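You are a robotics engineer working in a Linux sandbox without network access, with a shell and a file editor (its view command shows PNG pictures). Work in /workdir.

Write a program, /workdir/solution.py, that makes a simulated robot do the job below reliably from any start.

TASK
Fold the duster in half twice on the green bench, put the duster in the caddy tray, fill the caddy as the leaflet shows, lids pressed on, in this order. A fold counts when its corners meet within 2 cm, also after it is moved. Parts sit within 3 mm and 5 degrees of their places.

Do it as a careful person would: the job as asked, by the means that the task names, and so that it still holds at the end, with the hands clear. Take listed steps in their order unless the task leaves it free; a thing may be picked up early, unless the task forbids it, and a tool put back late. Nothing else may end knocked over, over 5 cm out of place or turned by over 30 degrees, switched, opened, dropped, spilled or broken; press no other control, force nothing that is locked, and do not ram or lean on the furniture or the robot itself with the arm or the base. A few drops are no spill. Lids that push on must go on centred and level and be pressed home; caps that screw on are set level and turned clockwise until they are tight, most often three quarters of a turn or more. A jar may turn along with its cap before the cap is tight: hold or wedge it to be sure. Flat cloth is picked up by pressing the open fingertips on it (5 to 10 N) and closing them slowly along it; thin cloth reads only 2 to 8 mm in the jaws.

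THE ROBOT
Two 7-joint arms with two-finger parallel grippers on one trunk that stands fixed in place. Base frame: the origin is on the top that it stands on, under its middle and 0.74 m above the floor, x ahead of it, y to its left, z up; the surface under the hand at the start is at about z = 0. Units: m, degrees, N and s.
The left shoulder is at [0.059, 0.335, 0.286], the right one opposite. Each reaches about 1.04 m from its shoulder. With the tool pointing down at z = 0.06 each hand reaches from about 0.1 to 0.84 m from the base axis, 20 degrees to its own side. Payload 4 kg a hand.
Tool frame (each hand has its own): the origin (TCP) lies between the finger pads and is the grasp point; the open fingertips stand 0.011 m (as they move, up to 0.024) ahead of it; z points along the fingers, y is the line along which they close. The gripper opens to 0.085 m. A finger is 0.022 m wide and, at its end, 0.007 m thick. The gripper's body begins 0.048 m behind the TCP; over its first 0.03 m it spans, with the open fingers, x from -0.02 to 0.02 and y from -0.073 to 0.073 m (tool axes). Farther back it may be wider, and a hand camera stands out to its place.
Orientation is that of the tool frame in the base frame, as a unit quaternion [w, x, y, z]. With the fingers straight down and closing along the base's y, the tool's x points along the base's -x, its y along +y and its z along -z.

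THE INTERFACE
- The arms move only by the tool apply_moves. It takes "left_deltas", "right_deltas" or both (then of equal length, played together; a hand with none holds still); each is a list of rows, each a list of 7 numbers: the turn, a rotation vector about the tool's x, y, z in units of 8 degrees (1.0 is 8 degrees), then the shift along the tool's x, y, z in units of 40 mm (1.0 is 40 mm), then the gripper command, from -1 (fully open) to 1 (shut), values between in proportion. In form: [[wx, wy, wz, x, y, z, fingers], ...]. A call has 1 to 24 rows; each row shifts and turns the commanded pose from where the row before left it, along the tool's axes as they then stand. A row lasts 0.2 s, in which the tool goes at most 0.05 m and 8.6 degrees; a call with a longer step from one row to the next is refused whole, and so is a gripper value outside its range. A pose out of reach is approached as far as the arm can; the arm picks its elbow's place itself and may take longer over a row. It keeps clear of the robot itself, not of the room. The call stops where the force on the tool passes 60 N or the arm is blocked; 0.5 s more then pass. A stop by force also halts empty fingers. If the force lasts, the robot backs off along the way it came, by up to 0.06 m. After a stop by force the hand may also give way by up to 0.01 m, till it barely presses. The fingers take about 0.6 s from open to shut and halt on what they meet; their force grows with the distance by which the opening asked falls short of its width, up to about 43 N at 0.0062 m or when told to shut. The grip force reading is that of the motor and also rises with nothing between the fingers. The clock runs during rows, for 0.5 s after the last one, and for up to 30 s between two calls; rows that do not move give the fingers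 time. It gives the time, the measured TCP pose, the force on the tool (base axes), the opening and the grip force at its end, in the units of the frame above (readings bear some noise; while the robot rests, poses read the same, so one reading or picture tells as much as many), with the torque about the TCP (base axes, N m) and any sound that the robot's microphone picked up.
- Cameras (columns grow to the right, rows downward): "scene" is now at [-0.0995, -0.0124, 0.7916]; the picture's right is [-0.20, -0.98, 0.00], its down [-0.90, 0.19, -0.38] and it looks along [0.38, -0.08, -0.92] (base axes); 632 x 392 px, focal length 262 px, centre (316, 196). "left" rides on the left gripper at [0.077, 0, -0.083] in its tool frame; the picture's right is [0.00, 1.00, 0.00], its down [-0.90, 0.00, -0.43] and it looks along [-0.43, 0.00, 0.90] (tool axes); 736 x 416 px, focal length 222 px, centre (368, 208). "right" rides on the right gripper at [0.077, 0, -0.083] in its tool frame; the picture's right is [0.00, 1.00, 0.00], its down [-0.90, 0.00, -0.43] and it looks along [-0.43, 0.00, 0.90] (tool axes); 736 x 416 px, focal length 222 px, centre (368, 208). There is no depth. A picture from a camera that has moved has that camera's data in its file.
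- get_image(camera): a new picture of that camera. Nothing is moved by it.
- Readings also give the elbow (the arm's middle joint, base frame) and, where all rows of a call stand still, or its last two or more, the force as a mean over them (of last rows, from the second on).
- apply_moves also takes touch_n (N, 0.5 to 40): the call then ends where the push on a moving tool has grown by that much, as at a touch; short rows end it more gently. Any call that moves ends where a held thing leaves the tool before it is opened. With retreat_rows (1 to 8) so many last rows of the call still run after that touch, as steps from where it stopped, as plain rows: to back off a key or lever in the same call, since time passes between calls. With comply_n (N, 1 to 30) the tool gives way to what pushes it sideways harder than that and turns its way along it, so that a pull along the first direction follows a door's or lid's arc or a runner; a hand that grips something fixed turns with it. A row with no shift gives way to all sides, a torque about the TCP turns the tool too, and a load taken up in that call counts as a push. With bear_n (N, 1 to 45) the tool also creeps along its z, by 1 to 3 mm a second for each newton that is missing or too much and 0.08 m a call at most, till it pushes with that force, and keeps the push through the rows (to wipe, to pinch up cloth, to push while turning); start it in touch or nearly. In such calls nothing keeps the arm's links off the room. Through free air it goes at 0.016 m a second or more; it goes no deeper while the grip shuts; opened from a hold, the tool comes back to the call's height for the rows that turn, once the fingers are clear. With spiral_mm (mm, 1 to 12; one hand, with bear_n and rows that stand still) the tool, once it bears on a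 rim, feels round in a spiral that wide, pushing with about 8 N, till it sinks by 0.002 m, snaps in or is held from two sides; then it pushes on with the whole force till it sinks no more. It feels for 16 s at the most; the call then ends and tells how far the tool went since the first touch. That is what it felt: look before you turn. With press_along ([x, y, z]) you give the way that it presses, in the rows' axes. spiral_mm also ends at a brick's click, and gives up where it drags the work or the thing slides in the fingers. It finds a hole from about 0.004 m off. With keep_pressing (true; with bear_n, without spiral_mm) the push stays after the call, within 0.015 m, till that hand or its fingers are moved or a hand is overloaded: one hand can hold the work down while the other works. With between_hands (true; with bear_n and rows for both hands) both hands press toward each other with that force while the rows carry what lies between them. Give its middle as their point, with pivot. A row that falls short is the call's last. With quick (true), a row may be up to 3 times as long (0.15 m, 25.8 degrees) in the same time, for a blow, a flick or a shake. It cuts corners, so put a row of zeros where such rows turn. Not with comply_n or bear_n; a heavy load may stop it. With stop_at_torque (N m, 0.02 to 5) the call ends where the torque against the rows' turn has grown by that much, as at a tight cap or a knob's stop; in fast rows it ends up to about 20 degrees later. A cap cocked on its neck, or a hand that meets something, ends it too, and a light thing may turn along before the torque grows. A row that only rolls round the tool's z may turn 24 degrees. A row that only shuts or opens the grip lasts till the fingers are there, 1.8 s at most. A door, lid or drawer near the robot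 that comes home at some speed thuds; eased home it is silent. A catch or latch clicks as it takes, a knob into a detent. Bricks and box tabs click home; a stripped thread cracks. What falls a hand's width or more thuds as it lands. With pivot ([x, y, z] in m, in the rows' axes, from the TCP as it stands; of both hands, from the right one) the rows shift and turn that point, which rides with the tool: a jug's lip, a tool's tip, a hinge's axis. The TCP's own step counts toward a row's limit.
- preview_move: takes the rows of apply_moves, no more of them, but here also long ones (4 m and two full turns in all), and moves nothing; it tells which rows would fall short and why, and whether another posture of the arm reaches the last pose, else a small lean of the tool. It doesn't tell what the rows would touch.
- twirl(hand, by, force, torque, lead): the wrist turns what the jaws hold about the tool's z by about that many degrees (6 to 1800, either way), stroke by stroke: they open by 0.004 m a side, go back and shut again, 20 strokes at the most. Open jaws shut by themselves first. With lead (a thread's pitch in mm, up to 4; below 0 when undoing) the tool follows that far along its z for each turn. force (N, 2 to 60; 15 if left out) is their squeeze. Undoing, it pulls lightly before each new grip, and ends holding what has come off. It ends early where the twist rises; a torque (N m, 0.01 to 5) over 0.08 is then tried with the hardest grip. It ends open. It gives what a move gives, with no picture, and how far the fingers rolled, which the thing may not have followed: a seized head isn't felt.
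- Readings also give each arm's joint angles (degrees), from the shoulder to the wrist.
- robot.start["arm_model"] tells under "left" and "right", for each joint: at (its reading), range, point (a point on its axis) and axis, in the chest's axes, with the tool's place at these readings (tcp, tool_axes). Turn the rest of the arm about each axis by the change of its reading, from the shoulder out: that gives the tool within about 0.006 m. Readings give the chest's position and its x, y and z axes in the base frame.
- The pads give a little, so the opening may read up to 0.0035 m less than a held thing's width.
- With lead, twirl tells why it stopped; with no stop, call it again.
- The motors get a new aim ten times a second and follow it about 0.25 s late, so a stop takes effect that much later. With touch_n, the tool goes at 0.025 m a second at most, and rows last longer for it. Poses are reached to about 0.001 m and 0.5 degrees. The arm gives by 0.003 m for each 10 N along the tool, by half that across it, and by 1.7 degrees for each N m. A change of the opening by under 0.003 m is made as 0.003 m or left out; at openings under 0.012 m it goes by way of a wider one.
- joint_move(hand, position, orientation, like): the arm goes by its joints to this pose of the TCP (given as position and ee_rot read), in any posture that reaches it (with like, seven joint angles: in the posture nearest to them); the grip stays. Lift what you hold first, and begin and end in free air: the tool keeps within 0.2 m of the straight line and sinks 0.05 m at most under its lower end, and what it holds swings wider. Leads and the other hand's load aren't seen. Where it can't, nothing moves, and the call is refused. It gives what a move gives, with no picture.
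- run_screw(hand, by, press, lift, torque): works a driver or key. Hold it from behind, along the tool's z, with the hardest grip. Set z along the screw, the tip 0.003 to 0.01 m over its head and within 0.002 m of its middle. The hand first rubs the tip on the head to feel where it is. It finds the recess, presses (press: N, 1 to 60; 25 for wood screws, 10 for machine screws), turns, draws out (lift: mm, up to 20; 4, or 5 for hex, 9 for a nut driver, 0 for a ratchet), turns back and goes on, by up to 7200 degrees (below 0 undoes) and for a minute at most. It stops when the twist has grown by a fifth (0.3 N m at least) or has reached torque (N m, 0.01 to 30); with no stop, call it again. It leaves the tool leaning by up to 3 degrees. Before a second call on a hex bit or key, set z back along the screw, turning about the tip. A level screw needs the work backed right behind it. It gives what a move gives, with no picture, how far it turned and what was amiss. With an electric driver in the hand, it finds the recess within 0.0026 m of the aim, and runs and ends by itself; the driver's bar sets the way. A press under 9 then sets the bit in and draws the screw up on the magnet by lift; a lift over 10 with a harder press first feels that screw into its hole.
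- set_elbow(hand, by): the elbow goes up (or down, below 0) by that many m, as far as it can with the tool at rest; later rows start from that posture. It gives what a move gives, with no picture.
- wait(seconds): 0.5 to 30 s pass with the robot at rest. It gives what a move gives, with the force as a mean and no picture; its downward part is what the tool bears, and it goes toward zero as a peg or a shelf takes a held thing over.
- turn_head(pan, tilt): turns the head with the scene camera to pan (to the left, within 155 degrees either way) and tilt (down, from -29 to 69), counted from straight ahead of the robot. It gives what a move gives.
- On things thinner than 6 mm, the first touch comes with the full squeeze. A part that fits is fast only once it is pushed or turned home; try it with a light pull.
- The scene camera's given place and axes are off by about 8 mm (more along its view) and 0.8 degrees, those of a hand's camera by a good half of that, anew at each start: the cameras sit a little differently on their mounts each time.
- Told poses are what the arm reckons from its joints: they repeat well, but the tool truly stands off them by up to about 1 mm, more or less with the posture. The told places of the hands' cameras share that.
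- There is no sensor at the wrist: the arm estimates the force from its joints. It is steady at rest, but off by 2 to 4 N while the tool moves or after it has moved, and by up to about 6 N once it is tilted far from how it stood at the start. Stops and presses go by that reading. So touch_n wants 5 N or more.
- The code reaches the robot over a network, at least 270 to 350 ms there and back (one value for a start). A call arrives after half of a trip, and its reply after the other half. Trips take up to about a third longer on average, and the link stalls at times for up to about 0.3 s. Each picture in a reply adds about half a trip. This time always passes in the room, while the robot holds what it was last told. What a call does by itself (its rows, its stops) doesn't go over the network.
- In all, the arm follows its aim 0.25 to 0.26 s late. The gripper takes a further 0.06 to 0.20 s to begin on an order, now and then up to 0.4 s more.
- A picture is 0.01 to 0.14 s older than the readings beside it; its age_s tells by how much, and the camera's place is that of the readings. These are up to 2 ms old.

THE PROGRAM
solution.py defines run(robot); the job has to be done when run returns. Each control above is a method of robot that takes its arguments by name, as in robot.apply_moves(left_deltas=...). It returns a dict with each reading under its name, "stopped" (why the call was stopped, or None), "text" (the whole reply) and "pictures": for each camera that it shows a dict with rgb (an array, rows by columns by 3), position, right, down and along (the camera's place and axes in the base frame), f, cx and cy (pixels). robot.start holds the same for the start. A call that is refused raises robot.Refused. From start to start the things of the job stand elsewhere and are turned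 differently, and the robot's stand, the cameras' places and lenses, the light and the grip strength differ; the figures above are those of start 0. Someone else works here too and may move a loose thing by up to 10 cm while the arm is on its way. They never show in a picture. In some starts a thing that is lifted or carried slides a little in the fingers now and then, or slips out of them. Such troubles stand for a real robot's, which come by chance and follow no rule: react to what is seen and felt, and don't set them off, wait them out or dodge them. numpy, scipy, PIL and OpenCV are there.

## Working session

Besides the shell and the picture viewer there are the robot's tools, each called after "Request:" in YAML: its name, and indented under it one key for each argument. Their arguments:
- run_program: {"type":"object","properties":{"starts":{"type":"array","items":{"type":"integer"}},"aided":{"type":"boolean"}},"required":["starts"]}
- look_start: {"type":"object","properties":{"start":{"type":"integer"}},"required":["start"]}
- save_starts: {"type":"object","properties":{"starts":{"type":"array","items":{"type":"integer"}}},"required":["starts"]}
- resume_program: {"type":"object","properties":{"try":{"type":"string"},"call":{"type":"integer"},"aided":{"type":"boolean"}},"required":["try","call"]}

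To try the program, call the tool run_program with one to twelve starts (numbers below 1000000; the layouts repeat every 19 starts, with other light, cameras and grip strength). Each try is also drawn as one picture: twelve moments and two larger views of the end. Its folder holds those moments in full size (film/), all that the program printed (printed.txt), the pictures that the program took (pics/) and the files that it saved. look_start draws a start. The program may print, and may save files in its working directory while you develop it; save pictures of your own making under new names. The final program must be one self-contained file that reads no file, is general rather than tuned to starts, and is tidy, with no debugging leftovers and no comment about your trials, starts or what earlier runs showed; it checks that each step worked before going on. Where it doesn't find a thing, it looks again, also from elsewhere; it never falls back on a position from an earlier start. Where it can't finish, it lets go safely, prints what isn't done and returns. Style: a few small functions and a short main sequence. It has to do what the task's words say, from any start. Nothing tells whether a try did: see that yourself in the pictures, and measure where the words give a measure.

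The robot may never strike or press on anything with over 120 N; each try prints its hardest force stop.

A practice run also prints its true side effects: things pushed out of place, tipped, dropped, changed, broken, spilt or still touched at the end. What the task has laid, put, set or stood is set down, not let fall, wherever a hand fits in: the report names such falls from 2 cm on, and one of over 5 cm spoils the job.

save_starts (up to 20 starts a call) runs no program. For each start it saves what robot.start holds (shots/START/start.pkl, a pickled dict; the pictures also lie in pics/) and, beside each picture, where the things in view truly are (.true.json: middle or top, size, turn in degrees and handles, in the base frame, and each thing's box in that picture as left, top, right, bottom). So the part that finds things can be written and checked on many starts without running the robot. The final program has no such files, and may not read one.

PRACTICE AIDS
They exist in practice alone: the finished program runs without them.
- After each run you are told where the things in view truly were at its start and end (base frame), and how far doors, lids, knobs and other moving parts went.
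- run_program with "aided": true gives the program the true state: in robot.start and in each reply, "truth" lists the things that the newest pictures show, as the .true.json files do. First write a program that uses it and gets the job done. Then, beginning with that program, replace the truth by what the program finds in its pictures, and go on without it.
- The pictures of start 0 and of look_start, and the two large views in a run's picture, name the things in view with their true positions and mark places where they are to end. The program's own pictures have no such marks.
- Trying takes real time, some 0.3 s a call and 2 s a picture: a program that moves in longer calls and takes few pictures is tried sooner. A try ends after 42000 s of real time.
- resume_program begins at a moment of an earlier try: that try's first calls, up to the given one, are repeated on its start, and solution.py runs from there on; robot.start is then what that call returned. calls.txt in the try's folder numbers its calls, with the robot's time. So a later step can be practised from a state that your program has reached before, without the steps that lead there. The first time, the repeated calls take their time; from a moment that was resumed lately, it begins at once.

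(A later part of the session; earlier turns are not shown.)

Request:
run_program:
  starts: [247,253,255,260,228,234,236,241,209,215,217,222]
  aided: true

```text
start 247: the program ran to its end; ended at 308 s after 140 calls; force stops 0; side effects: none; picture: runs/102_start247/film.png
truly, at the start (base frame, m): duster middle [0.365, 0.42, 0.017], its own corners [[0.29, 0.347, 0.012], [0.268, 0.432, 0.014], [0.429, 0.43, 0.001], [0.409, 0.327, 0.001]], 25% lying open; green bench top [0.375, -0.085, 0.0], turned 90.0 degrees; caddy tray top [0.415, -0.028, 0.018], turned 90.0 degrees; small oil bottle middle [0.147, -0.386, 0.015], turned -90.0 degrees; small cleaner bottle middle [0.269, -0.431, 0.015], turned 180.0 degrees; small cream bottle middle [0.278, -0.203, 0.053], turned 119.0 degrees; polish tin middle [0.195, 0.052, 0.022], turned -177.0 degrees; polish tin middle [0.272, -0.048, 0.026], turned 83.0 degrees; shine brush middle [0.187, -0.301, 0.023], turned 127.0 degrees; polish knob middle [0.357, -0.447, 0.014], turned -37.0 degrees; polish lid middle [0.466, -0.357, 0.017], turned 21.0 degrees; polish lid middle [0.201, -0.122, 0.016], turned -10.0 degrees; care caddy middle [0.415, -0.107, 0.026], turned -90.0 degrees; caddy board middle [0.365, -0.155, 0.006], turned -90.0 degrees; caddy leaflet middle [0.664, -0.065, 0.133], turned -93.0 degrees
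truly, at the end (base frame, m): duster middle [0.341, 0.214, 0.004], its own corners [[0.27, 0.289, 0.006], [0.283, 0.285, 0.001], [0.271, 0.284, 0.002], [0.27, 0.285, 0.004]], 27% lying open; green bench top [0.375, -0.085, 0.0], turned 90.0 degrees; caddy tray top [0.415, -0.028, 0.018], turned 90.0 degrees; small oil bottle middle [0.147, -0.386, 0.015], turned -90.0 degrees; small cleaner bottle middle [0.269, -0.431, 0.015], turned 180.0 degrees; small cream bottle middle [0.278, -0.203, 0.053], turned 119.0 degrees; polish tin middle [0.195, 0.052, 0.022], turned -177.0 degrees; polish tin middle [0.272, -0.048, 0.026], turned 83.0 degrees; shine brush middle [0.187, -0.301, 0.023], turned 127.0 degrees; polish knob middle [0.357, -0.447, 0.014], turned -37.0 degrees; polish lid middle [0.466, -0.357, 0.017], turned 21.0 degrees; polish lid middle [0.201, -0.122, 0.016], turned -10.0 degrees; care caddy middle [0.415, -0.107, 0.026], turned -90.0 degrees; caddy board middle [0.365, -0.155, 0.006], turned -90.0 degrees; caddy leaflet middle [0.664, -0.065, 0.133], turned -93.0 degrees
truly, parts that move: brown mailer right inner wall turns from 90 (shut) to 0 (open) degrees: 0 at the start, 0 to 0 on the way, 0 at the end; brown mailer right lid wing turns from 90 (shut) to 0 (open) degrees: 0 at the start, 0 to 0 on the way, 0 at the end; brown mailer right wall top turns from 90 (shut) to 0 (open) degrees: 0 at the start, 0 to 0 on the way, 0 at the end

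start 253: the program ran to its end; ended at 335 s after 160 calls; force stops 0; side effects: none; picture: runs/102_start253/film.png
truly, at the start (base frame, m): duster middle [0.351, 0.312, 0.018], its own corners [[0.27, 0.253, 0.003], [0.262, 0.338, 0.017], [0.457, 0.339, 0.001], [0.426, 0.236, 0.001]], 25% lying open; green bench top [0.375, -0.185, 0.0], turned 90.0 degrees; caddy tray top [0.415, -0.128, 0.018], turned 90.0 degrees; small oil bottle middle [0.218, -0.531, 0.015], turned 0.0 degrees; small cleaner bottle middle [0.213, -0.439, 0.053], turned -131.0 degrees; small cream bottle middle [0.378, -0.417, 0.053], turned -77.0 degrees; polish tin middle [0.216, -0.031, 0.026], turned -172.0 degrees; polish tin middle [0.275, -0.105, 0.026], turned -167.0 degrees; shine brush middle [0.443, -0.52, 0.014], turned 6.0 degrees; polish knob middle [0.312, -0.48, 0.035], turned 154.0 degrees; polish lid middle [0.24, -0.338, 0.017], turned 67.0 degrees; polish lid middle [0.2, -0.24, 0.015], turned 103.0 degrees; care caddy middle [0.415, -0.207, 0.026], turned -90.0 degrees; caddy board middle [0.365, -0.255, 0.006], turned -90.0 degrees; caddy leaflet middle [0.652, -0.183, 0.133], turned -89.0 degrees
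truly, at the end (base frame, m): duster middle [0.357, 0.111, 0.004], its own corners [[0.287, 0.183, 0.004], [0.298, 0.186, 0.001], [0.295, 0.188, 0.003], [0.272, 0.17, 0.001]], 27% lying open; green bench top [0.375, -0.185, 0.0], turned 90.0 degrees; caddy tray top [0.415, -0.128, 0.018], turned 90.0 degrees; small oil bottle middle [0.218, -0.531, 0.015], turned 0.0 degrees; small cleaner bottle middle [0.213, -0.439, 0.053], turned -131.0 degrees; small cream bottle middle [0.378, -0.417, 0.053], turned -77.0 degrees; polish tin middle [0.216, -0.031, 0.026], turned -172.0 degrees; polish tin middle [0.275, -0.105, 0.026], turned -167.0 degrees; shine brush middle [0.443, -0.52, 0.014], turned 6.0 degrees; polish knob middle [0.312, -0.48, 0.035], turned 154.0 degrees; polish lid middle [0.24, -0.338, 0.017], turned 67.0 degrees; polish lid middle [0.2, -0.24, 0.015], turned 103.0 degrees; care caddy middle [0.415, -0.207, 0.026], turned -90.0 degrees; caddy board middle [0.365, -0.255, 0.006], turned -90.0 degrees; caddy leaflet middle [0.652, -0.183, 0.133], turned -89.0 degrees
truly, parts that move: brown mailer right inner wall turns from 90 (shut) to 0 (open) degrees: 0 at the start, 0 to 0 on the way, 0 at the end; brown mailer right wall top turns from 90 (shut) to 0 (open) degrees: 0 at the start, 0 to 0 on the way, 0 at the end; brown mailer right lid wing turns from 90 (shut) to 0 (open) degrees: 0 at the start, 0 to 0 on the way, 0 at the end

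start 255: the program ran to its end; ended at 310 s after 144 calls; force stops 0; side effects: none; picture: runs/102_start255/film.png
truly, at the start (base frame, m): duster middle [0.329, 0.331, 0.017], its own corners [[0.239, 0.271, 0.006], [0.24, 0.351, 0.009], [0.41, 0.35, 0.001], [0.349, 0.234, 0.001]], 25% lying open; green bench top [0.375, -0.185, 0.0], turned 90.0 degrees; caddy tray top [0.415, -0.128, 0.018], turned 90.0 degrees; small oil bottle middle [0.452, -0.418, 0.053], turned -179.0 degrees; small cleaner bottle middle [0.504, -0.44, 0.053], turned -78.0 degrees; small cream bottle middle [0.315, -0.532, 0.015], turned -176.0 degrees; polish tin middle [0.256, -0.041, 0.026], turned -117.0 degrees; polish tin middle [0.25, -0.145, 0.026], turned -90.0 degrees; shine brush middle [0.165, -0.433, 0.014], turned 77.0 degrees; polish knob middle [0.373, -0.43, 0.035], turned 89.0 degrees; polish lid middle [0.221, -0.317, 0.017], turned -162.0 degrees; polish lid middle [0.214, -0.237, 0.017], turned 175.0 degrees; care caddy middle [0.415, -0.207, 0.026], turned -90.0 degrees
truly, at the end (base frame, m): duster middle [0.341, 0.116, 0.004], its own corners [[0.273, 0.194, 0.005], [0.282, 0.184, 0.001], [0.272, 0.185, 0.002], [0.271, 0.189, 0.004]], 27% lying open; green bench top [0.375, -0.185, 0.0], turned 90.0 degrees; caddy tray top [0.415, -0.128, 0.018], turned 90.0 degrees; small oil bottle middle [0.452, -0.418, 0.053], turned -179.0 degrees; small cleaner bottle middle [0.504, -0.44, 0.053], turned -78.0 degrees; small cream bottle middle [0.315, -0.532, 0.015], turned -176.0 degrees; polish tin middle [0.256, -0.041, 0.026], turned -117.0 degrees; polish tin middle [0.25, -0.145, 0.026], turned -90.0 degrees; polish knob middle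 [0.373, -0.43, 0.035], turned 89.0 degrees; polish lid middle [0.221, -0.317, 0.017], turned -162.0 degrees; polish lid middle [0.214, -0.237, 0.017], turned 175.0 degrees; care caddy middle [0.415, -0.207, 0.026], turned -90.0 degrees; caddy board middle [0.365, -0.255, 0.006], turned -90.0 degrees; caddy leaflet middle [0.675, -0.188, 0.133], turned -90.0 degrees
truly, parts that move: brown mailer right inner wall turns from 90 (shut) to 0 (open) degrees: 0 at the start, 0 to 0 on the way, 0 at the end; brown mailer right wall top turns from 90 (shut) to 0 (open) degrees: 0 at the start, 0 to 0 on the way, 0 at the end; brown mailer right lid wing turns from 90 (shut) to 0 (open) degrees: 0 at the start, 0 to 0 on the way, 0 at the end

start 260: the program ran to its end; ended at 368 s after 165 calls; force stops 0; side effects: none; picture: runs/102_start260/film.png
truly, at the start (base frame, m): duster middle [0.453, 0.41, 0.02], its own corners [[0.364, 0.356, 0.011], [0.371, 0.443, 0.003], [0.518, 0.391, 0.001], [0.481, 0.316, 0.001]], 21% lying open; green bench top [0.375, -0.085, 0.0], turned 90.0 degrees; caddy tray top [0.415, -0.028, 0.018], turned 90.0 degrees; small oil bottle middle [0.475, -0.372, 0.053], turned 134.0 degrees; small cleaner bottle middle [0.365, -0.335, 0.053], turned 68.0 degrees; small cream bottle middle [0.164, -0.337, 0.015], turned 89.0 degrees; polish tin middle [0.271, 0.028, 0.026], turned -87.0 degrees; polish tin middle [0.195, 0.014, 0.022], turned -17.0 degrees; shine brush middle [0.276, -0.332, 0.028], turned 4.0 degrees; polish knob middle [0.318, -0.459, 0.014], turned 170.0 degrees; polish lid middle [0.25, -0.217, 0.017], turned 90.0 degrees; polish lid middle [0.215, -0.116, 0.017], turned -87.0 degrees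; care caddy middle [0.415, -0.107, 0.026], turned -90.0 degrees; caddy board middle [0.365, -0.155, 0.006], turned -90.0 degrees; caddy leaflet middle [0.65, -0.174, 0.133], turned -89.0 degrees
truly, at the end (base frame, m): duster middle [0.348, 0.221, 0.005], its own corners [[0.292, 0.305, 0.001], [0.302, 0.3, 0.001], [0.278, 0.29, 0.001], [0.274, 0.292, 0.003]], 28% lying open; green bench top [0.375, -0.085, 0.0], turned 90.0 degrees; caddy tray top [0.415, -0.028, 0.018], turned 90.0 degrees; small oil bottle middle [0.475, -0.372, 0.053], turned 134.0 degrees; small cleaner bottle middle [0.365, -0.335, 0.053], turned 68.0 degrees; small cream bottle middle [0.164, -0.337, 0.015], turned 89.0 degrees; polish tin middle [0.271, 0.028, 0.026], turned -87.0 degrees; polish tin middle [0.195, 0.014, 0.022], turned -17.0 degrees; shine brush middle [0.276, -0.332, 0.028], turned 4.0 degrees; polish knob middle [0.318, -0.459, 0.014], turned 170.0 degrees; polish lid middle [0.25, -0.217, 0.017], turned 90.0 degrees; polish lid middle [0.215, -0.116, 0.017], turned -87.0 degrees; care caddy middle [0.415, -0.107, 0.026], turned -90.0 degrees; caddy board middle [0.365, -0.155, 0.006], turned -90.0 degrees; caddy leaflet middle [0.65, -0.174, 0.133], turned -89.0 degrees
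truly, parts that move: brown mailer right inner wall turns from 90 (shut) to 0 (open) degrees: 0 at the start, 0 to 0 on the way, 0 at the end; brown mailer right wall top turns from 90 (shut) to 0 (open) degrees: 0 at the start, 0 to 0 on the way, 0 at the end; brown mailer right back ear turns from 90 (shut) to 0 (open) degrees: 0 at the start, 0 to 0 on the way, 0 at the end; brown mailer right outer wall turns from 90 (shut) to 0 (open) degrees: -0 at the start, -0 to -0 on the way, -0 at the end
duster: the duster is not in the fingers; trying again

start 228: the program ran to its end; ended at 326 s after 137 calls; force stops 0; side effects: none; picture: runs/102_start228/film.png
truly, at the start (base frame, m): duster middle [0.365, 0.42, 0.017], its own corners [[0.29, 0.347, 0.012], [0.268, 0.432, 0.014], [0.429, 0.43, 0.001], [0.409, 0.327, 0.001]], 25% lying open; green bench top [0.375, -0.085, 0.0], turned 90.0 degrees; caddy tray top [0.415, -0.028, 0.018], turned 90.0 degrees; small oil bottle middle [0.147, -0.386, 0.015], turned -90.0 degrees; small cleaner bottle middle [0.269, -0.431, 0.015], turned 180.0 degrees; small cream bottle middle [0.278, -0.203, 0.053], turned 119.0 degrees; polish tin middle [0.195, 0.052, 0.022], turned -177.0 degrees; polish tin middle [0.272, -0.048, 0.026], turned 83.0 degrees; shine brush middle [0.187, -0.301, 0.023], turned 127.0 degrees; polish knob middle [0.357, -0.447, 0.014], turned -37.0 degrees; polish lid middle [0.466, -0.357, 0.017], turned 21.0 degrees; polish lid middle [0.201, -0.122, 0.016], turned -10.0 degrees; care caddy middle [0.415, -0.107, 0.026], turned -90.0 degrees; caddy board middle [0.365, -0.155, 0.006], turned -90.0 degrees; caddy leaflet middle [0.664, -0.065, 0.133], turned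 -93.0 degrees
truly, at the end (base frame, m): duster middle [0.349, 0.215, 0.004], its own corners [[0.289, 0.298, 0.004], [0.298, 0.292, 0.001], [0.289, 0.292, 0.001], [0.289, 0.295, 0.003]], 27% lying open; green bench top [0.375, -0.085, 0.0], turned 90.0 degrees; caddy tray top [0.415, -0.028, 0.018], turned 90.0 degrees; small oil bottle middle [0.147, -0.386, 0.015], turned -90.0 degrees; small cleaner bottle middle [0.269, -0.431, 0.015], turned 180.0 degrees; small cream bottle middle [0.278, -0.203, 0.053], turned 119.0 degrees; polish tin middle [0.195, 0.052, 0.022], turned -177.0 degrees; polish tin middle [0.272, -0.048, 0.026], turned 83.0 degrees; shine brush middle [0.187, -0.301, 0.023], turned 127.0 degrees; polish knob middle [0.357, -0.447, 0.014], turned -37.0 degrees; polish lid middle [0.466, -0.357, 0.017], turned 21.0 degrees; polish lid middle [0.201, -0.122, 0.016], turned -10.0 degrees; care caddy middle [0.415, -0.107, 0.026], turned -90.0 degrees; caddy board middle [0.365, -0.155, 0.006], turned -90.0 degrees; caddy leaflet middle [0.664, -0.065, 0.133], turned -93.0 degrees
truly, parts that move: brown mailer right inner wall turns from 90 (shut) to 0 (open) degrees: 0 at the start, 0 to 0 on the way, 0 at the end; brown mailer right lid wing turns from 90 (shut) to 0 (open) degrees: 0 at the start, 0 to 0 on the way, 0 at the end; brown mailer right wall top turns from 90 (shut) to 0 (open) degrees: 0 at the start, 0 to 0 on the way, 0 at the end

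start 234: the program ran to its end; ended at 365 s after 161 calls; force stops 0; side effects: none; picture: runs/102_start234/film.png
truly, at the start (base frame, m): duster middle [0.351, 0.312, 0.018], its own corners [[0.27, 0.253, 0.003], [0.262, 0.338, 0.017], [0.457, 0.339, 0.001], [0.426, 0.237, 0.001]], 25% lying open; green bench top [0.375, -0.185, 0.0], turned 90.0 degrees; caddy tray top [0.415, -0.128, 0.018], turned 90.0 degrees; small oil bottle middle [0.218, -0.531, 0.015], turned 0.0 degrees; small cleaner bottle middle [0.213, -0.439, 0.053], turned -131.0 degrees; small cream bottle middle [0.378, -0.417, 0.053], turned -77.0 degrees; polish tin middle [0.216, -0.031, 0.026], turned -171.0 degrees; polish tin middle [0.275, -0.105, 0.026], turned -167.0 degrees; shine brush middle [0.443, -0.52, 0.014], turned 6.0 degrees; polish knob middle [0.312, -0.48, 0.035], turned 154.0 degrees; polish lid middle [0.24, -0.338, 0.017], turned 67.0 degrees; polish lid middle [0.2, -0.24, 0.015], turned 103.0 degrees; care caddy middle [0.415, -0.207, 0.026], turned -90.0 degrees; caddy board middle [0.365, -0.255, 0.006], turned -90.0 degrees; caddy leaflet middle [0.652, -0.183, 0.133], turned -89.0 degrees
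truly, at the end (base frame, m): duster middle [0.36, 0.117, 0.004], its own corners [[0.313, 0.206, 0.001], [0.297, 0.188, 0.001], [0.29, 0.189, 0.002], [0.286, 0.186, 0.003]], 29% lying open; green bench top [0.375, -0.185, 0.0], turned 90.0 degrees; caddy tray top [0.415, -0.128, 0.018], turned 90.0 degrees; small oil bottle middle [0.218, -0.531, 0.015], turned 0.0 degrees; small cleaner bottle middle [0.213, -0.439, 0.053], turned -131.0 degrees; small cream bottle middle [0.378, -0.417, 0.053], turned -77.0 degrees; polish tin middle [0.216, -0.031, 0.026], turned -171.0 degrees; polish tin middle [0.275, -0.105, 0.026], turned -167.0 degrees; shine brush middle [0.443, -0.52, 0.014], turned 6.0 degrees; polish knob middle [0.312, -0.48, 0.035], turned 154.0 degrees; polish lid middle [0.24, -0.338, 0.017], turned 67.0 degrees; polish lid middle [0.2, -0.24, 0.015], turned 103.0 degrees; care caddy middle [0.415, -0.207, 0.026], turned -90.0 degrees; caddy board middle [0.365, -0.255, 0.006], turned -90.0 degrees; caddy leaflet middle [0.652, -0.183, 0.133], turned -89.0 degrees
truly, parts that move: brown mailer right inner wall turns from 90 (shut) to 0 (open) degrees: 0 at the start, 0 to 0 on the way, 0 at the end; brown mailer right wall top turns from 90 (shut) to 0 (open) degrees: 0 at the start, 0 to 0 on the way, 0 at the end; brown mailer right lid wing turns from 90 (shut) to 0 (open) degrees: 0 at the start, 0 to 0 on the way, 0 at the end

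start 236: the program ran to its end; ended at 315 s after 141 calls; force stops 0; side effects: none; picture: runs/102_start236/film.png
truly, at the start (base frame, m): duster middle [0.329, 0.331, 0.017], its own corners [[0.239, 0.271, 0.006], [0.24, 0.351, 0.009], [0.41, 0.35, 0.001], [0.349, 0.234, 0.001]], 25% lying open; green bench top [0.375, -0.185, 0.0], turned 90.0 degrees; caddy tray top [0.415, -0.128, 0.018], turned 90.0 degrees; small oil bottle middle [0.452, -0.418, 0.053], turned -179.0 degrees; small cleaner bottle middle [0.504, -0.44, 0.053], turned -78.0 degrees; small cream bottle middle [0.315, -0.532, 0.015], turned -176.0 degrees; polish tin middle [0.256, -0.041, 0.026], turned -117.0 degrees; polish tin middle [0.25, -0.145, 0.026], turned -90.0 degrees; polish knob middle [0.373, -0.43, 0.035], turned 89.0 degrees; polish lid middle [0.221, -0.317, 0.017], turned -162.0 degrees; polish lid middle [0.214, -0.237, 0.017], turned 175.0 degrees; care caddy middle [0.415, -0.207, 0.026], turned -90.0 degrees; caddy board middle [0.365, -0.255, 0.006], turned -90.0 degrees; caddy leaflet middle [0.675, -0.188, 0.133], turned -90.0 degrees
truly, at the end (base frame, m): duster middle [0.386, 0.124, 0.004], its own corners [[0.329, 0.205, 0.003], [0.336, 0.201, 0.001], [0.333, 0.207, 0.002], [0.313, 0.194, 0.003]], 27% lying open; green bench top [0.375, -0.185, 0.0], turned 90.0 degrees; caddy tray top [0.415, -0.128, 0.018], turned 90.0 degrees; small oil bottle middle [0.452, -0.418, 0.053], turned -179.0 degrees; small cleaner bottle middle [0.504, -0.44, 0.053], turned -78.0 degrees; small cream bottle middle [0.315, -0.532, 0.015], turned -176.0 degrees; polish tin middle [0.256, -0.041, 0.026], turned -117.0 degrees; polish tin middle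 [0.25, -0.145, 0.026], turned -90.0 degrees; polish knob middle [0.373, -0.43, 0.035], turned 89.0 degrees; polish lid middle [0.221, -0.317, 0.017], turned -162.0 degrees; polish lid middle [0.214, -0.237, 0.017], turned 175.0 degrees; care caddy middle [0.415, -0.207, 0.026], turned -90.0 degrees; caddy board middle [0.365, -0.255, 0.006], turned -90.0 degrees; caddy leaflet middle [0.675, -0.188, 0.133], turned -90.0 degrees
truly, parts that move: brown mailer right inner wall turns from 90 (shut) to 0 (open) degrees: 0 at the start, 0 to 0 on the way, 0 at the end; brown mailer right outer wall turns from 90 (shut) to 0 (open) degrees: -0 at the start, -0 to -0 on the way, -0 at the end; brown mailer right wall top turns from 90 (shut) to 0 (open) degrees: 0 at the start, 0 to 0 on the way, 0 at the end

start 241: the program ran to its end; ended at 307 s after 144 calls; force stops 0; side effects: none; picture: runs/102_start241/film.png
truly, at the start (base frame, m): duster middle [0.453, 0.41, 0.02], its own corners [[0.364, 0.356, 0.011], [0.371, 0.443, 0.003], [0.518, 0.391, 0.001], [0.481, 0.317, 0.001]], 21% lying open; green bench top [0.375, -0.085, 0.0], turned 90.0 degrees; caddy tray top [0.415, -0.028, 0.018], turned 90.0 degrees; small oil bottle middle [0.475, -0.372, 0.053], turned 134.0 degrees; small cleaner bottle middle [0.365, -0.335, 0.053], turned 68.0 degrees; small cream bottle middle [0.164, -0.337, 0.015], turned 89.0 degrees; polish tin middle [0.271, 0.028, 0.026], turned -87.0 degrees; polish tin middle [0.195, 0.014, 0.022], turned -17.0 degrees; shine brush middle [0.276, -0.332, 0.028], turned 4.0 degrees; polish knob middle [0.318, -0.459, 0.014], turned 170.0 degrees; polish lid middle [0.25, -0.217, 0.017], turned 90.0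 degrees; polish lid middle [0.215, -0.116, 0.017], turned -87.0 degrees; caddy leaflet middle [0.65, -0.174, 0.133], turned -89.0 degrees; care caddy middle [0.415, -0.107, 0.026], turned -90.0 degrees; caddy board middle [0.365, -0.155, 0.006], turned -90.0 degrees; leather coin purse middle [0.405, 0.596, 0.008], turned -4.0 degrees
truly, at the end (base frame, m): duster middle [0.339, 0.21, 0.004], its own corners [[0.271, 0.288, 0.006], [0.278, 0.278, 0.001], [0.269, 0.28, 0.002], [0.267, 0.283, 0.004]], 27% lying open; green bench top [0.375, -0.085, 0.0], turned 90.0 degrees; caddy tray top [0.415, -0.028, 0.018], turned 90.0 degrees; small oil bottle middle [0.475, -0.372, 0.053], turned 134.0 degrees; small cleaner bottle middle [0.365, -0.335, 0.053], turned 68.0 degrees; small cream bottle middle [0.164, -0.337, 0.015], turned 89.0 degrees; polish tin middle [0.271, 0.028, 0.026], turned -87.0 degrees; polish tin middle [0.195, 0.014, 0.022], turned -17.0 degrees; shine brush middle [0.276, -0.332, 0.028], turned 4.0 degrees; polish knob middle [0.318, -0.459, 0.014], turned 170.0 degrees; polish lid middle [0.25, -0.217, 0.017], turned 90.0 degrees; polish lid middle [0.215, -0.116, 0.017], turned -87.0 degrees; care caddy middle [0.415, -0.107, 0.026], turned -90.0 degrees; caddy board middle [0.365, -0.155, 0.006], turned -90.0 degrees; caddy leaflet middle [0.65, -0.174, 0.133], turned -89.0 degrees
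truly, parts that move: brown mailer right inner wall turns from 90 (shut) to 0 (open) degrees: 0 at the start, 0 to 0 on the way, 0 at the end; brown mailer right outer wall turns from 90 (shut) to 0 (open) degrees: -0 at the start, -0 to -0 on the way, -0 at the end; brown mailer right wall top turns from 90 (shut) to 0 (open) degrees: 0 at the start, 0 to 0 on the way, 0 at the end

start 209: the program ran to its end; ended at 318 s after 154 calls; force stops 0; side effects: none; picture: runs/102_start209/film.png
truly, at the start (base frame, m): duster middle [0.365, 0.42, 0.017], its own corners [[0.29, 0.347, 0.012], [0.268, 0.432, 0.014], [0.429, 0.43, 0.001], [0.409, 0.327, 0.001]], 25% lying open; green bench top [0.375, -0.085, 0.0], turned 90.0 degrees; caddy tray top [0.415, -0.028, 0.018], turned 90.0 degrees; small oil bottle middle [0.147, -0.386, 0.015], turned -90.0 degrees; small cleaner bottle middle [0.269, -0.431, 0.015], turned 180.0 degrees; small cream bottle middle [0.278, -0.203, 0.053], turned 119.0 degrees; polish tin middle [0.195, 0.052, 0.022], turned -177.0 degrees; polish tin middle [0.272, -0.048, 0.026], turned 83.0 degrees; shine brush middle [0.187, -0.301, 0.023], turned 127.0 degrees; polish knob middle [0.357, -0.447, 0.014], turned -37.0 degrees; polish lid middle [0.466, -0.357, 0.017], turned 21.0 degrees; polish lid middle [0.201, -0.122, 0.016], turned -10.0 degrees; care caddy middle [0.415, -0.107, 0.026], turned -90.0 degrees; caddy board middle [0.365, -0.155, 0.006], turned -90.0 degrees; caddy leaflet middle [0.664, -0.065, 0.133], turned -93.0 degrees
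truly, at the end (base frame, m): duster middle [0.387, 0.214, 0.004], its own corners [[0.322, 0.291, 0.004], [0.333, 0.288, 0.001], [0.311, 0.279, 0.001], [0.318, 0.286, 0.003]], 27% lying open; green bench top [0.375, -0.085, 0.0], turned 90.0 degrees; caddy tray top [0.415, -0.028, 0.018], turned 90.0 degrees; small oil bottle middle [0.147, -0.386, 0.015], turned -90.0 degrees; small cleaner bottle middle [0.269, -0.431, 0.015], turned 180.0 degrees; small cream bottle middle [0.278, -0.203, 0.053], turned 119.0 degrees; polish tin middle [0.195, 0.052, 0.022], turned -177.0 degrees; polish tin middle [0.272, -0.048, 0.026], turned 83.0 degrees; shine brush middle [0.187, -0.301, 0.023], turned 127.0 degrees; polish knob middle [0.357, -0.447, 0.014], turned -37.0 degrees; polish lid middle [0.466, -0.357, 0.017], turned 21.0 degrees; polish lid middle [0.201, -0.122, 0.016], turned -10.0 degrees; care caddy middle [0.415, -0.107, 0.026], turned -90.0 degrees; caddy board middle [0.365, -0.155, 0.006], turned -90.0 degrees; caddy leaflet middle [0.664, -0.065, 0.133], turned -93.0 degrees
truly, parts that move: brown mailer right inner wall turns from 90 (shut) to 0 (open) degrees: 0 at the start, 0 to 0 on the way, 0 at the end; brown mailer right lid wing turns from 90 (shut) to 0 (open) degrees: 0 at the start, 0 to 0 on the way, 0 at the end; brown mailer right wall top turns from 90 (shut) to 0 (open) degrees: 0 at the start, 0 to 0 on the way, 0 at the end

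start 215: the program ran to its end; ended at 377 s after 180 calls; force stops 0; side effects: none; picture: runs/102_start215/film.png
truly, at the start (base frame, m): duster middle [0.351, 0.312, 0.018], its own corners [[0.27, 0.253, 0.003], [0.262, 0.338, 0.017], [0.457, 0.339, 0.001], [0.426, 0.237, 0.001]], 25% lying open; green bench top [0.375, -0.185, 0.0], turned 90.0 degrees; caddy tray top [0.415, -0.128, 0.018], turned 90.0 degrees; small oil bottle middle [0.218, -0.531, 0.015], turned 0.0 degrees; small cleaner bottle middle [0.213, -0.439, 0.053], turned -131.0 degrees; small cream bottle middle [0.378, -0.417, 0.053], turned -77.0 degrees; polish tin middle [0.216, -0.031, 0.026], turned -171.0 degrees; polish tin middle [0.275, -0.105, 0.026], turned -167.0 degrees; shine brush middle [0.443, -0.52, 0.014], turned 6.0 degrees; polish knob middle [0.312, -0.48, 0.035], turned 154.0 degrees; polish lid middle [0.24, -0.338, 0.017], turned 67.0 degrees; polish lid middle [0.2, -0.24, 0.015], turned 103.0 degrees; care caddy middle [0.415, -0.207, 0.026], turned -90.0 degrees; caddy board middle [0.365, -0.255, 0.006], turned -90.0 degrees; caddy leaflet middle [0.652, -0.183, 0.133], turned -89.0 degrees
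truly, at the end (base frame, m): duster middle [0.224, 0.096, 0.022], its own corners [[0.191, 0.2, 0.001], [0.259, 0.162, 0.001], [0.249, 0.117, 0.001], [0.243, 0.106, 0.001]], 23% lying open; green bench top [0.375, -0.185, 0.0], turned 90.0 degrees; caddy tray top [0.415, -0.128, 0.018], turned 90.0 degrees; small oil bottle middle [0.218, -0.531, 0.015], turned 0.0 degrees; small cleaner bottle middle [0.213, -0.439, 0.053], turned -131.0 degrees; small cream bottle middle [0.378, -0.417, 0.053], turned -77.0 degrees; polish tin middle [0.216, -0.031, 0.026], turned -171.0 degrees; polish tin middle [0.275, -0.105, 0.026], turned -167.0 degrees; shine brush middle [0.443, -0.52, 0.014], turned 6.0 degrees; polish knob middle [0.312, -0.48, 0.035], turned 154.0 degrees; polish lid middle [0.24, -0.338, 0.017], turned 67.0 degrees; polish lid middle [0.2, -0.24, 0.015], turned 103.0 degrees; care caddy middle [0.415, -0.207, 0.026], turned -90.0 degrees; caddy board middle [0.365, -0.255, 0.006], turned -90.0 degrees; caddy leaflet middle [0.652, -0.183, 0.133], turned -89.0 degrees
truly, parts that move: brown mailer right inner wall turns from 90 (shut) to 0 (open) degrees: 0 at the start, 0 to 0 on the way, 0 at the end; brown mailer right wall top turns from 90 (shut) to 0 (open) degrees: 0 at the start, 0 to 0 on the way, 0 at the end; brown mailer right lid wing turns from 90 (shut) to 0 (open) degrees: 0 at the start, 0 to 0 on the way, 0 at the end
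duster: the duster is not in the fingers; trying again

start 217: the program ran to its end; ended at 308 s after 144 calls; force stops 0; side effects: none; picture: runs/102_start217/film.png
truly, at the start (base frame, m): duster middle [0.329, 0.331, 0.017], its own corners [[0.239, 0.271, 0.006], [0.24, 0.351, 0.009], [0.41, 0.35, 0.001], [0.349, 0.234, 0.001]], 25% lying open; green bench top [0.375, -0.185, 0.0], turned 90.0 degrees; caddy tray top [0.415, -0.128, 0.018], turned 90.0 degrees; small oil bottle middle [0.452, -0.418, 0.053], turned -179.0 degrees; small cleaner bottle middle [0.504, -0.44, 0.053], turned -78.0 degrees; small cream bottle middle [0.314, -0.532, 0.015], turned -176.0 degrees; polish tin middle [0.256, -0.041, 0.026], turned -117.0 degrees; polish tin middle [0.25, -0.145, 0.026], turned -90.0 degrees; shine brush middle [0.165, -0.433, 0.014], turned 77.0 degrees; polish knob middle [0.373, -0.43, 0.035], turned 89.0 degrees; polish lid middle [0.221, -0.317, 0.017], turned -162.0 degrees; polish lid middle [0.214, -0.237, 0.017], turned 175.0 degrees; care caddy middle [0.415, -0.207, 0.026], turned -90.0 degrees; caddy board middle [0.365, -0.255, 0.006], turned -90.0 degrees; caddy leaflet middle [0.675, -0.189, 0.133], turned -91.0 degrees
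truly, at the end (base frame, m): duster middle [0.355, 0.111, 0.004], its own corners [[0.287, 0.186, 0.003], [0.294, 0.177, 0.001], [0.274, 0.172, 0.001], [0.288, 0.184, 0.001]], 27% lying open; green bench top [0.375, -0.185, 0.0], turned 90.0 degrees; caddy tray top [0.415, -0.128, 0.018], turned 90.0 degrees; small oil bottle middle [0.452, -0.418, 0.053], turned -179.0 degrees; small cleaner bottle middle [0.504, -0.44, 0.053], turned -78.0 degrees; small cream bottle middle [0.314, -0.532, 0.015], turned -176.0 degrees; polish tin middle [0.256, -0.041, 0.026], turned -117.0 degrees; polish tin middle [0.25, -0.145, 0.026], turned -90.0 degrees; shine brush middle [0.165, -0.433, 0.014], turned 77.0 degrees; polish knob middle [0.373, -0.43, 0.035], turned 89.0 degrees; polish lid middle [0.221, -0.317, 0.017], turned -162.0 degrees; polish lid middle [0.214, -0.237, 0.017], turned 175.0 degrees; care caddy middle [0.415, -0.207, 0.026], turned -90.0 degrees; caddy board middle [0.365, -0.255, 0.006], turned -90.0 degrees; caddy leaflet middle [0.675, -0.189, 0.133], turned -91.0 degrees
truly, parts that move: brown mailer right inner wall turns from 90 (shut) to 0 (open) degrees: 0 at the start, 0 to 0 on the way, 0 at the end; brown mailer right wall top turns from 90 (shut) to 0 (open) degrees: 0 at the start, 0 to 0 on the way, 0 at the end; brown mailer right front ear turns from 90 (shut) to 0 (open) degrees: -0 at the start, -0 to -0 on the way, -0 at the end

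start 222: the program ran to its end; ended at 417 s after 179 calls; force stops 0; side effects: none; picture: runs/102_start222/film.png
truly, at the start (base frame, m): duster middle [0.453, 0.41, 0.02], its own corners [[0.364, 0.356, 0.011], [0.371, 0.443, 0.003], [0.518, 0.391, 0.001], [0.481, 0.317, 0.001]], 21% lying open; green bench top [0.375, -0.085, 0.0], turned 90.0 degrees; caddy tray top [0.415, -0.028, 0.018], turned 90.0 degrees; small oil bottle middle [0.475, -0.372, 0.053], turned 134.0 degrees; small cleaner bottle middle [0.365, -0.335, 0.053], turned 68.0 degrees; small cream bottle middle [0.164, -0.337, 0.015], turned 89.0 degrees; polish tin middle [0.271, 0.028, 0.026], turned -87.0 degrees; polish tin middle [0.195, 0.014, 0.022], turned -17.0 degrees; shine brush middle [0.276, -0.332, 0.028], turned 4.0 degrees; polish knob middle [0.318, -0.459, 0.014], turned 170.0 degrees; polish lid middle [0.25, -0.217, 0.017], turned 90.0 degrees; polish lid middle [0.215, -0.116, 0.017], turned -87.0 degrees; care caddy middle [0.415, -0.107, 0.026], turned -90.0 degrees; caddy board middle [0.365, -0.155, 0.006], turned -90.0 degrees; caddy leaflet middle [0.65, -0.174, 0.133], turned -89.0 degrees
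truly, at the end (base frame, m): duster middle [0.363, 0.212, 0.004], its own corners [[0.304, 0.293, 0.005], [0.306, 0.287, 0.001], [0.301, 0.289, 0.002], [0.301, 0.29, 0.004]], 27% lying open; green bench top [0.375, -0.085, 0.0], turned 90.0 degrees; caddy tray top [0.416, -0.029, 0.018], turned 90.0 degrees; small oil bottle middle [0.475, -0.372, 0.053], turned 134.0 degrees; small cleaner bottle middle [0.365, -0.335, 0.053], turned 68.0 degrees; small cream bottle middle [0.164, -0.337, 0.015], turned 89.0 degrees; polish tin middle [0.271, 0.028, 0.026], turned -87.0 degrees; polish tin middle [0.195, 0.014, 0.022], turned -17.0 degrees; shine brush middle [0.276, -0.332, 0.028], turned 4.0 degrees; polish knob middle [0.318, -0.459, 0.014], turned 170.0 degrees; polish lid middle [0.25, -0.217, 0.017], turned 90.0 degrees; polish lid middle [0.215, -0.116, 0.017], turned -87.0 degrees; care caddy middle [0.416, -0.108, 0.026], turned -90.0 degrees; caddy board middle [0.365, -0.155, 0.006], turned -90.0 degrees; caddy leaflet middle [0.65, -0.174, 0.133], turned -89.0 degrees
truly, parts that move: brown mailer right inner wall turns from 90 (shut) to 0 (open) degrees: 0 at the start, 0 to 0 on the way, 0 at the end; brown mailer right wall top turns from 90 (shut) to 0 (open) degrees: 0 at the start, 0 to 0 on the way, 0 at the end; brown mailer right lid wing turns from 90 (shut) to 0 (open) degrees: 0 at the start, 0 to 0 on the way, 0 at the end
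duster: the duster is not in the fingers; trying again
```

```bash
cd /workdir; cat > dev/pp.sh <<'E'
for d in runs/$1_start*; do echo "== ${d#*start} $(grep -E 'ACT .*=|ACT sk' $d/log.txt | cut -c13- | tr '\n' ' ')"; sed -n '/ACT sk/,$p' $d/log.txt | grep -E "${2:-#}|TROUBLE|CRASH" | cut -c14-150; grep VIEW $d/log.txt | tail -1 | sed 's/.*GAP/   GAP/' | cut -c1-100; done
E
bash dev/pp.sh 102; python3 dev/seq.py 102 | cut -c1-150 | grep '!'
```

```text
== 209 ro=64,lo=46 sk1.2 
 right 130 [640,40] u [-142,142,147,-139] v [1,-2,-2,-1] z [3,3,1,1]
 up 133 [460,35] u [-137,132,136,-134] v [-1,-5,-5,-2] z [3,3,1,1]
 arch 135 [460,35] u [-140,135,140,-138] v [0,-3,-2,-3] z [3,3,1,1]
 lifted 140 [115,35] u [-120,102,122,-118] v [18,20,16,16] z [3,2,3,1]
   GAP 24 [[11,12,4],[22,9,1],[0,0,1],[7,7,3]]
== 215 up=22,tilt=22,zip=13,zz=15,lo=55 sk1.7 
 right 152 [448,63] u [-149,147,151,-146] v [9,12,12,7] z [3,3,1,1]
 up 155 [549,59] u [-144,139,142,-142] v [10,8,8,8] z [3,3,1,1]
 in 158 [119,59] u [-144,139,142,-141] v [10,7,8,8] z [3,3,1,1]
 slid 161 [115,59] u [-148,143,146,-145] v [10,7,7,8] z [3,3,1,1]
 lifted 165 [7,59] u [-148,143,146,-145] v [10,7,7,8] z [3,3,1,1]
LE the duster is not in the fingers
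[  722] VIEW 180 t 376 L None [219,310] [169,138,147,113] w 5 hem 4 open 0.23 1-58 0h3
== 217 ro=64,tilt=20,lo=38 sk0.8 
 right 120 [645,32] u [-141,144,146,-139] v [1,-6,-6,0] z [3,3,1,1]
 up 123 [383,32] u [-129,129,131,-128] v [2,-8,-6,1] z [3,3,1,1]
 arch 125 [383,32] u [-135,131,134,-135] v [3,-8,-6,2] z [3,3,1,1]
 lifted 130 [43,32] u [-115,116,126,-113] v [22,10,8,20] z [3,3,1,1]
   GAP 21 [[13,14,3],[20,5,1],[0,0,1],[14,12,1]]
== 222 ro=64,up=10,tilt=20,hold=1,lo=60,f=0 sk0.1 
 right 157 [641,36] u [-141,143,143,-141] v [1,-6,-3,0] z [3,3,1,1]
 up 160 [599,36] u [-135,137,136,-135] v [1,-5,-1,0] z [3,3,1,1]
 lifted 165 [48,36] u [-98,97,97,-98] v [30,26,29,28] z [3,3,1,1]
   GAP 7 [[3,4,5],[5,-2,1],[0,0,2],[0,1,4]]
== 228 up=15,tilt=20,hold=1,lo=60,f=0 sk-0.1 
 right 115 [447,39] u [-147,148,148,-146] v [12,10,13,10] z [3,3,1,1]
 up 118 [600,36] u [-144,141,141,-143] v [12,7,10,11] z [3,3,1,1]
 lifted 123 [45,36] u [-110,112,115,-108] v [38,29,31,36] z [3,3,1,1]
   GAP 11 [[0,6,4],[9,0,1],[0,0,1],[0,3,3]]
== 234 ro=64,up=3,tilt=22,zip=13,lo=45 sk-0.5 
 right 134 [645,56] u [-140,146,145,-140] v [-1,-5,-2,-4] z [3,2,1,1]
 up 137 [456,56] u [-132,140,140,-135] v [1,-5,-1,-3] z [3,3,1,1]
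 in 140 [115,56] u [-113,119,120,-122] v [10,8,11,6] z [3,3,1,1]
 slid 143 [115,56] u [-113,121,121,-122] v [27,16,18,18] z [3,3,1,1]
 lifted 147 [37,53] u [-97,116,115,-115] v [37,20,23,24] z [1,3,1,1]
   GAP 34 [[23,17,1],[7,-1,1],[0,0,2],[-4,-3,3]]
== 236 ro=64,lo=56 sk-0.7 
 right 117 [645,31] u [-139,145,146,-138] v [1,-8,-4,-1] z [3,3,1,1]
 up 120 [564,31] u [-137,137,138,-136] v [1,-13,-9,-1] z [3,3,1,1]
 arch 122 [564,31] u [-139,139,140,-138] v [1,-11,-6,0] z [3,3,1,1]
 lifted 127 [37,31] u [-116,110,112,-117] v [20,18,23,16] z [2,3,1,1]
   GAP 24 [[-4,-2,3],[3,-6,1],[0,0,2],[-20,-13,3]]
== 241 up=15,tilt=20,hold=1,lo=39 sk-0.2 
 right 122 [451,53] u [-146,149,150,-145] v [12,9,12,12] z [3,3,1,1]
 up 125 [397,53] u [-144,141,143,-144] v [15,4,7,13] z [3,3,1,1]
 lifted 130 [67,53] u [-132,129,132,-132] v [23,15,17,21] z [3,3,1,1]
   GAP 13 [[2,8,6],[9,-2,1],[0,0,2],[-2,3,4]]
== 247 up=30,tilt=20,lo=39 sk0.4 
 right 116 [456,56] u [-147,148,148,-145] v [12,10,12,10] z [3,3,1,1]
 up 119 [396,52] u [-141,136,138,-139] v [11,4,7,10] z [3,3,1,1]
 arch 121 [396,52] u [-147,143,145,-146] v [11,4,7,9] z [3,3,1,1]
 lifted 126 [43,52] u [-131,129,131,-129] v [25,20,21,23] z [3,3,1,1]
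   GAP 14 [[-1,5,6],[12,1,1],[0,0,2],[-1,1,4]]
== 253 ro=64,tilt=20,lo=50 sk-0.0 
 right 136 [639,61] u [-142,145,144,-142] v [1,-3,0,-2] z [3,2,1,1]
 up 139 [500,37] u [-127,131,129,-129] v [1,-5,-2,-2] z [3,3,1,1]
 arch 141 [500,37] u [-134,138,136,-135] v [2,-4,-1,-1] z [3,3,1,1]
 lifted 146 [44,37] u [-119,113,112,-124] v [17,21,23,12] z [3,3,1,1]
   GAP 31 [[-8,-5,4],[3,-2,1],[0,0,3],[-23,-18,1]]
== 255 up=30,tilt=20,lo=30 sk1.4 
 right 120 [453,47] u [-146,147,149,-145] v [11,5,7,11] z [3,3,1,1]
 up 123 [301,47] u [-141,137,140,-139] v [10,2,3,9] z [3,3,1,1]
 arch 125 [301,47] u [-148,144,147,-146] v [9,2,4,9] z [3,3,1,1]
 lifted 130 [56,47] u [-134,130,132,-131] v [23,17,19,23] z [3,3,1,1]
   GAP 14 [[1,9,5],[10,-1,1],[0,0,2],[-1,4,4]]
== 260 up=10,tilt=22,zip=13,lo=45 sk-0.0 
 right 138 [452,61] u [-147,147,150,-145] v [13,8,9,13] z [3,3,1,1]
 up 141 [452,31] u [-142,141,144,-141] v [15,6,6,13] z [3,3,1,1]
 in 144 [122,31] u [-126,128,133,-130] v [18,10,11,17] z [3,3,1,1]
 slid 147 [122,31] u [-125,125,132,-131] v [29,23,21,23] z [3,3,1,1]
 lifted 151 [31,31] u [-113,112,128,-127] v [37,33,24,26] z [1,3,1,1]
   GAP 29 [[14,15,1],[24,10,1],[0,0,1],[-4,2,3]]
215 31:.25 d 51:.57 d 65:.97hhh d 79:.99hhhh Q19 99:1.0hhhh Q5 116:1.0hhhh 140:L2g[3,4] up=22,tilt=22,zip=13,zz=15,lo=55 sk1.7 !duster is not in 180:.
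222 32:.21 P[0] !duster is not in 56:.22 d 76:.48 d 90:.8 d 104:.96hhhh Q23 121:1.0hhhh 145:L2g[4,3] ro=64,up=10,tilt=20,hold=1,lo=60,f=0 sk0.1 179:L4
260 32:.21 P[0] !duster is not in 55:.22 d 74:.48 d 89:.86h-hh d 103:1.0hhhh 126:L2g[3,5] up=10,tilt=22,zip=13,lo=45 sk-0.0 165:g29
```

```bash
cd /workdir && python3 dev/shots.py 3 0.75 102_222:157,160,165 102_228:115,118,123 102_215:152,155,158
```

```text
(no output)
```

View /workdir/v/a.png

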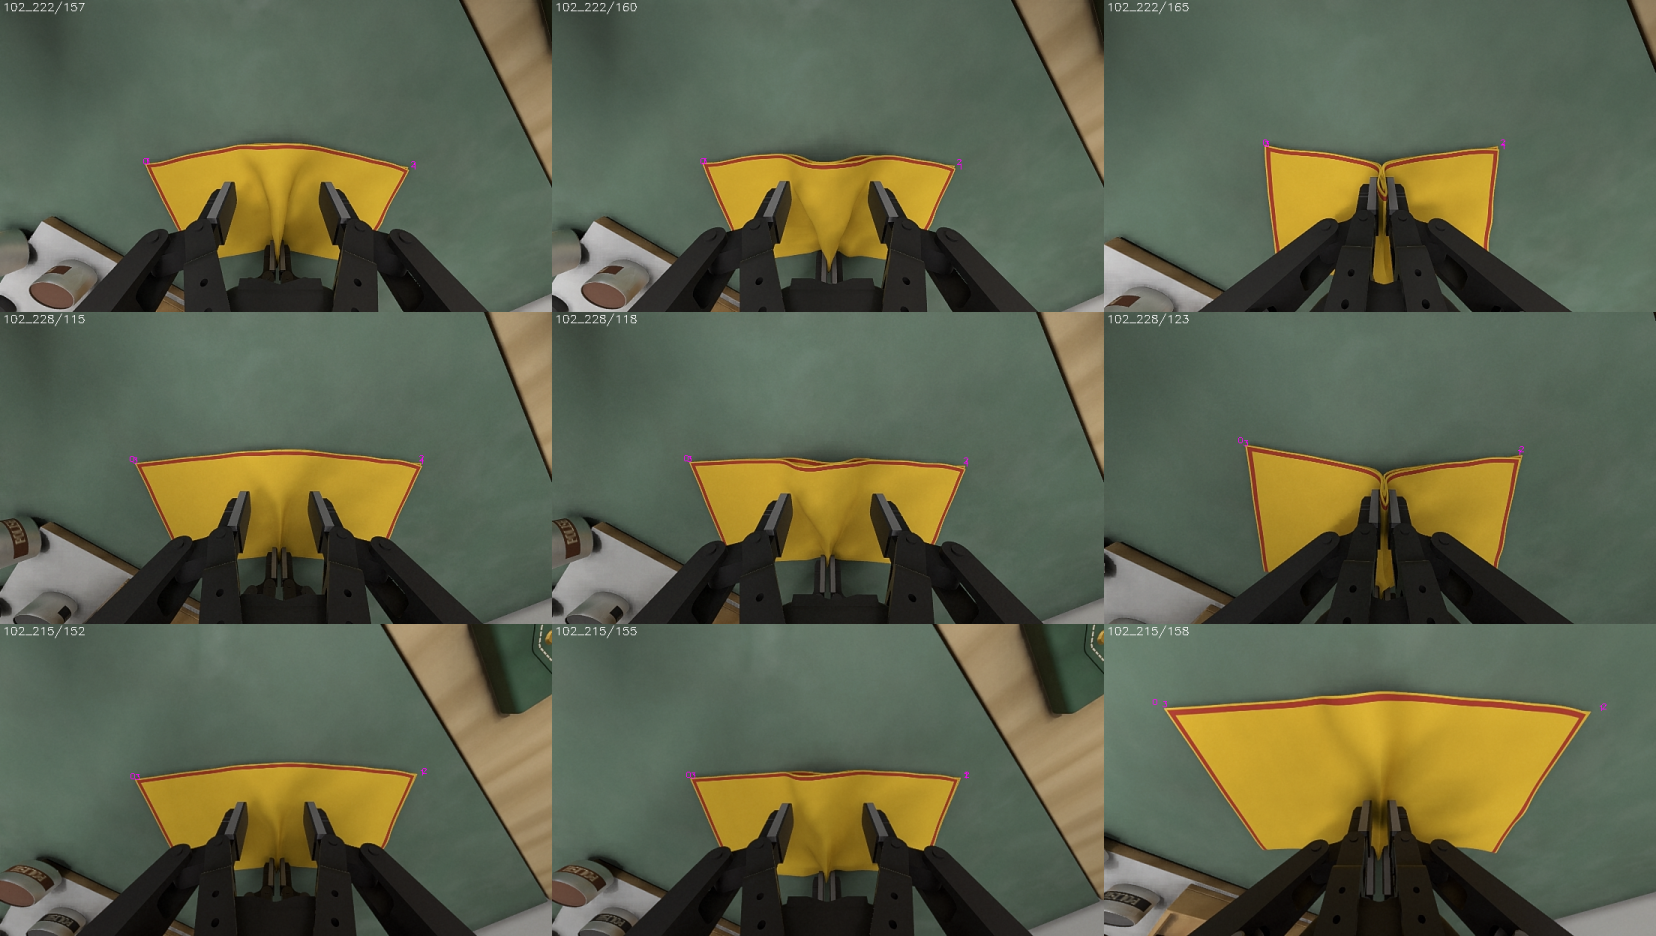

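```bash
cd /workdir && python3 dev/views.py 101 4 0.9 248:33,56,69,83,97,111,131,290,315,329,354,369 2>&1 | tail -3
```

```text
(no output)
```

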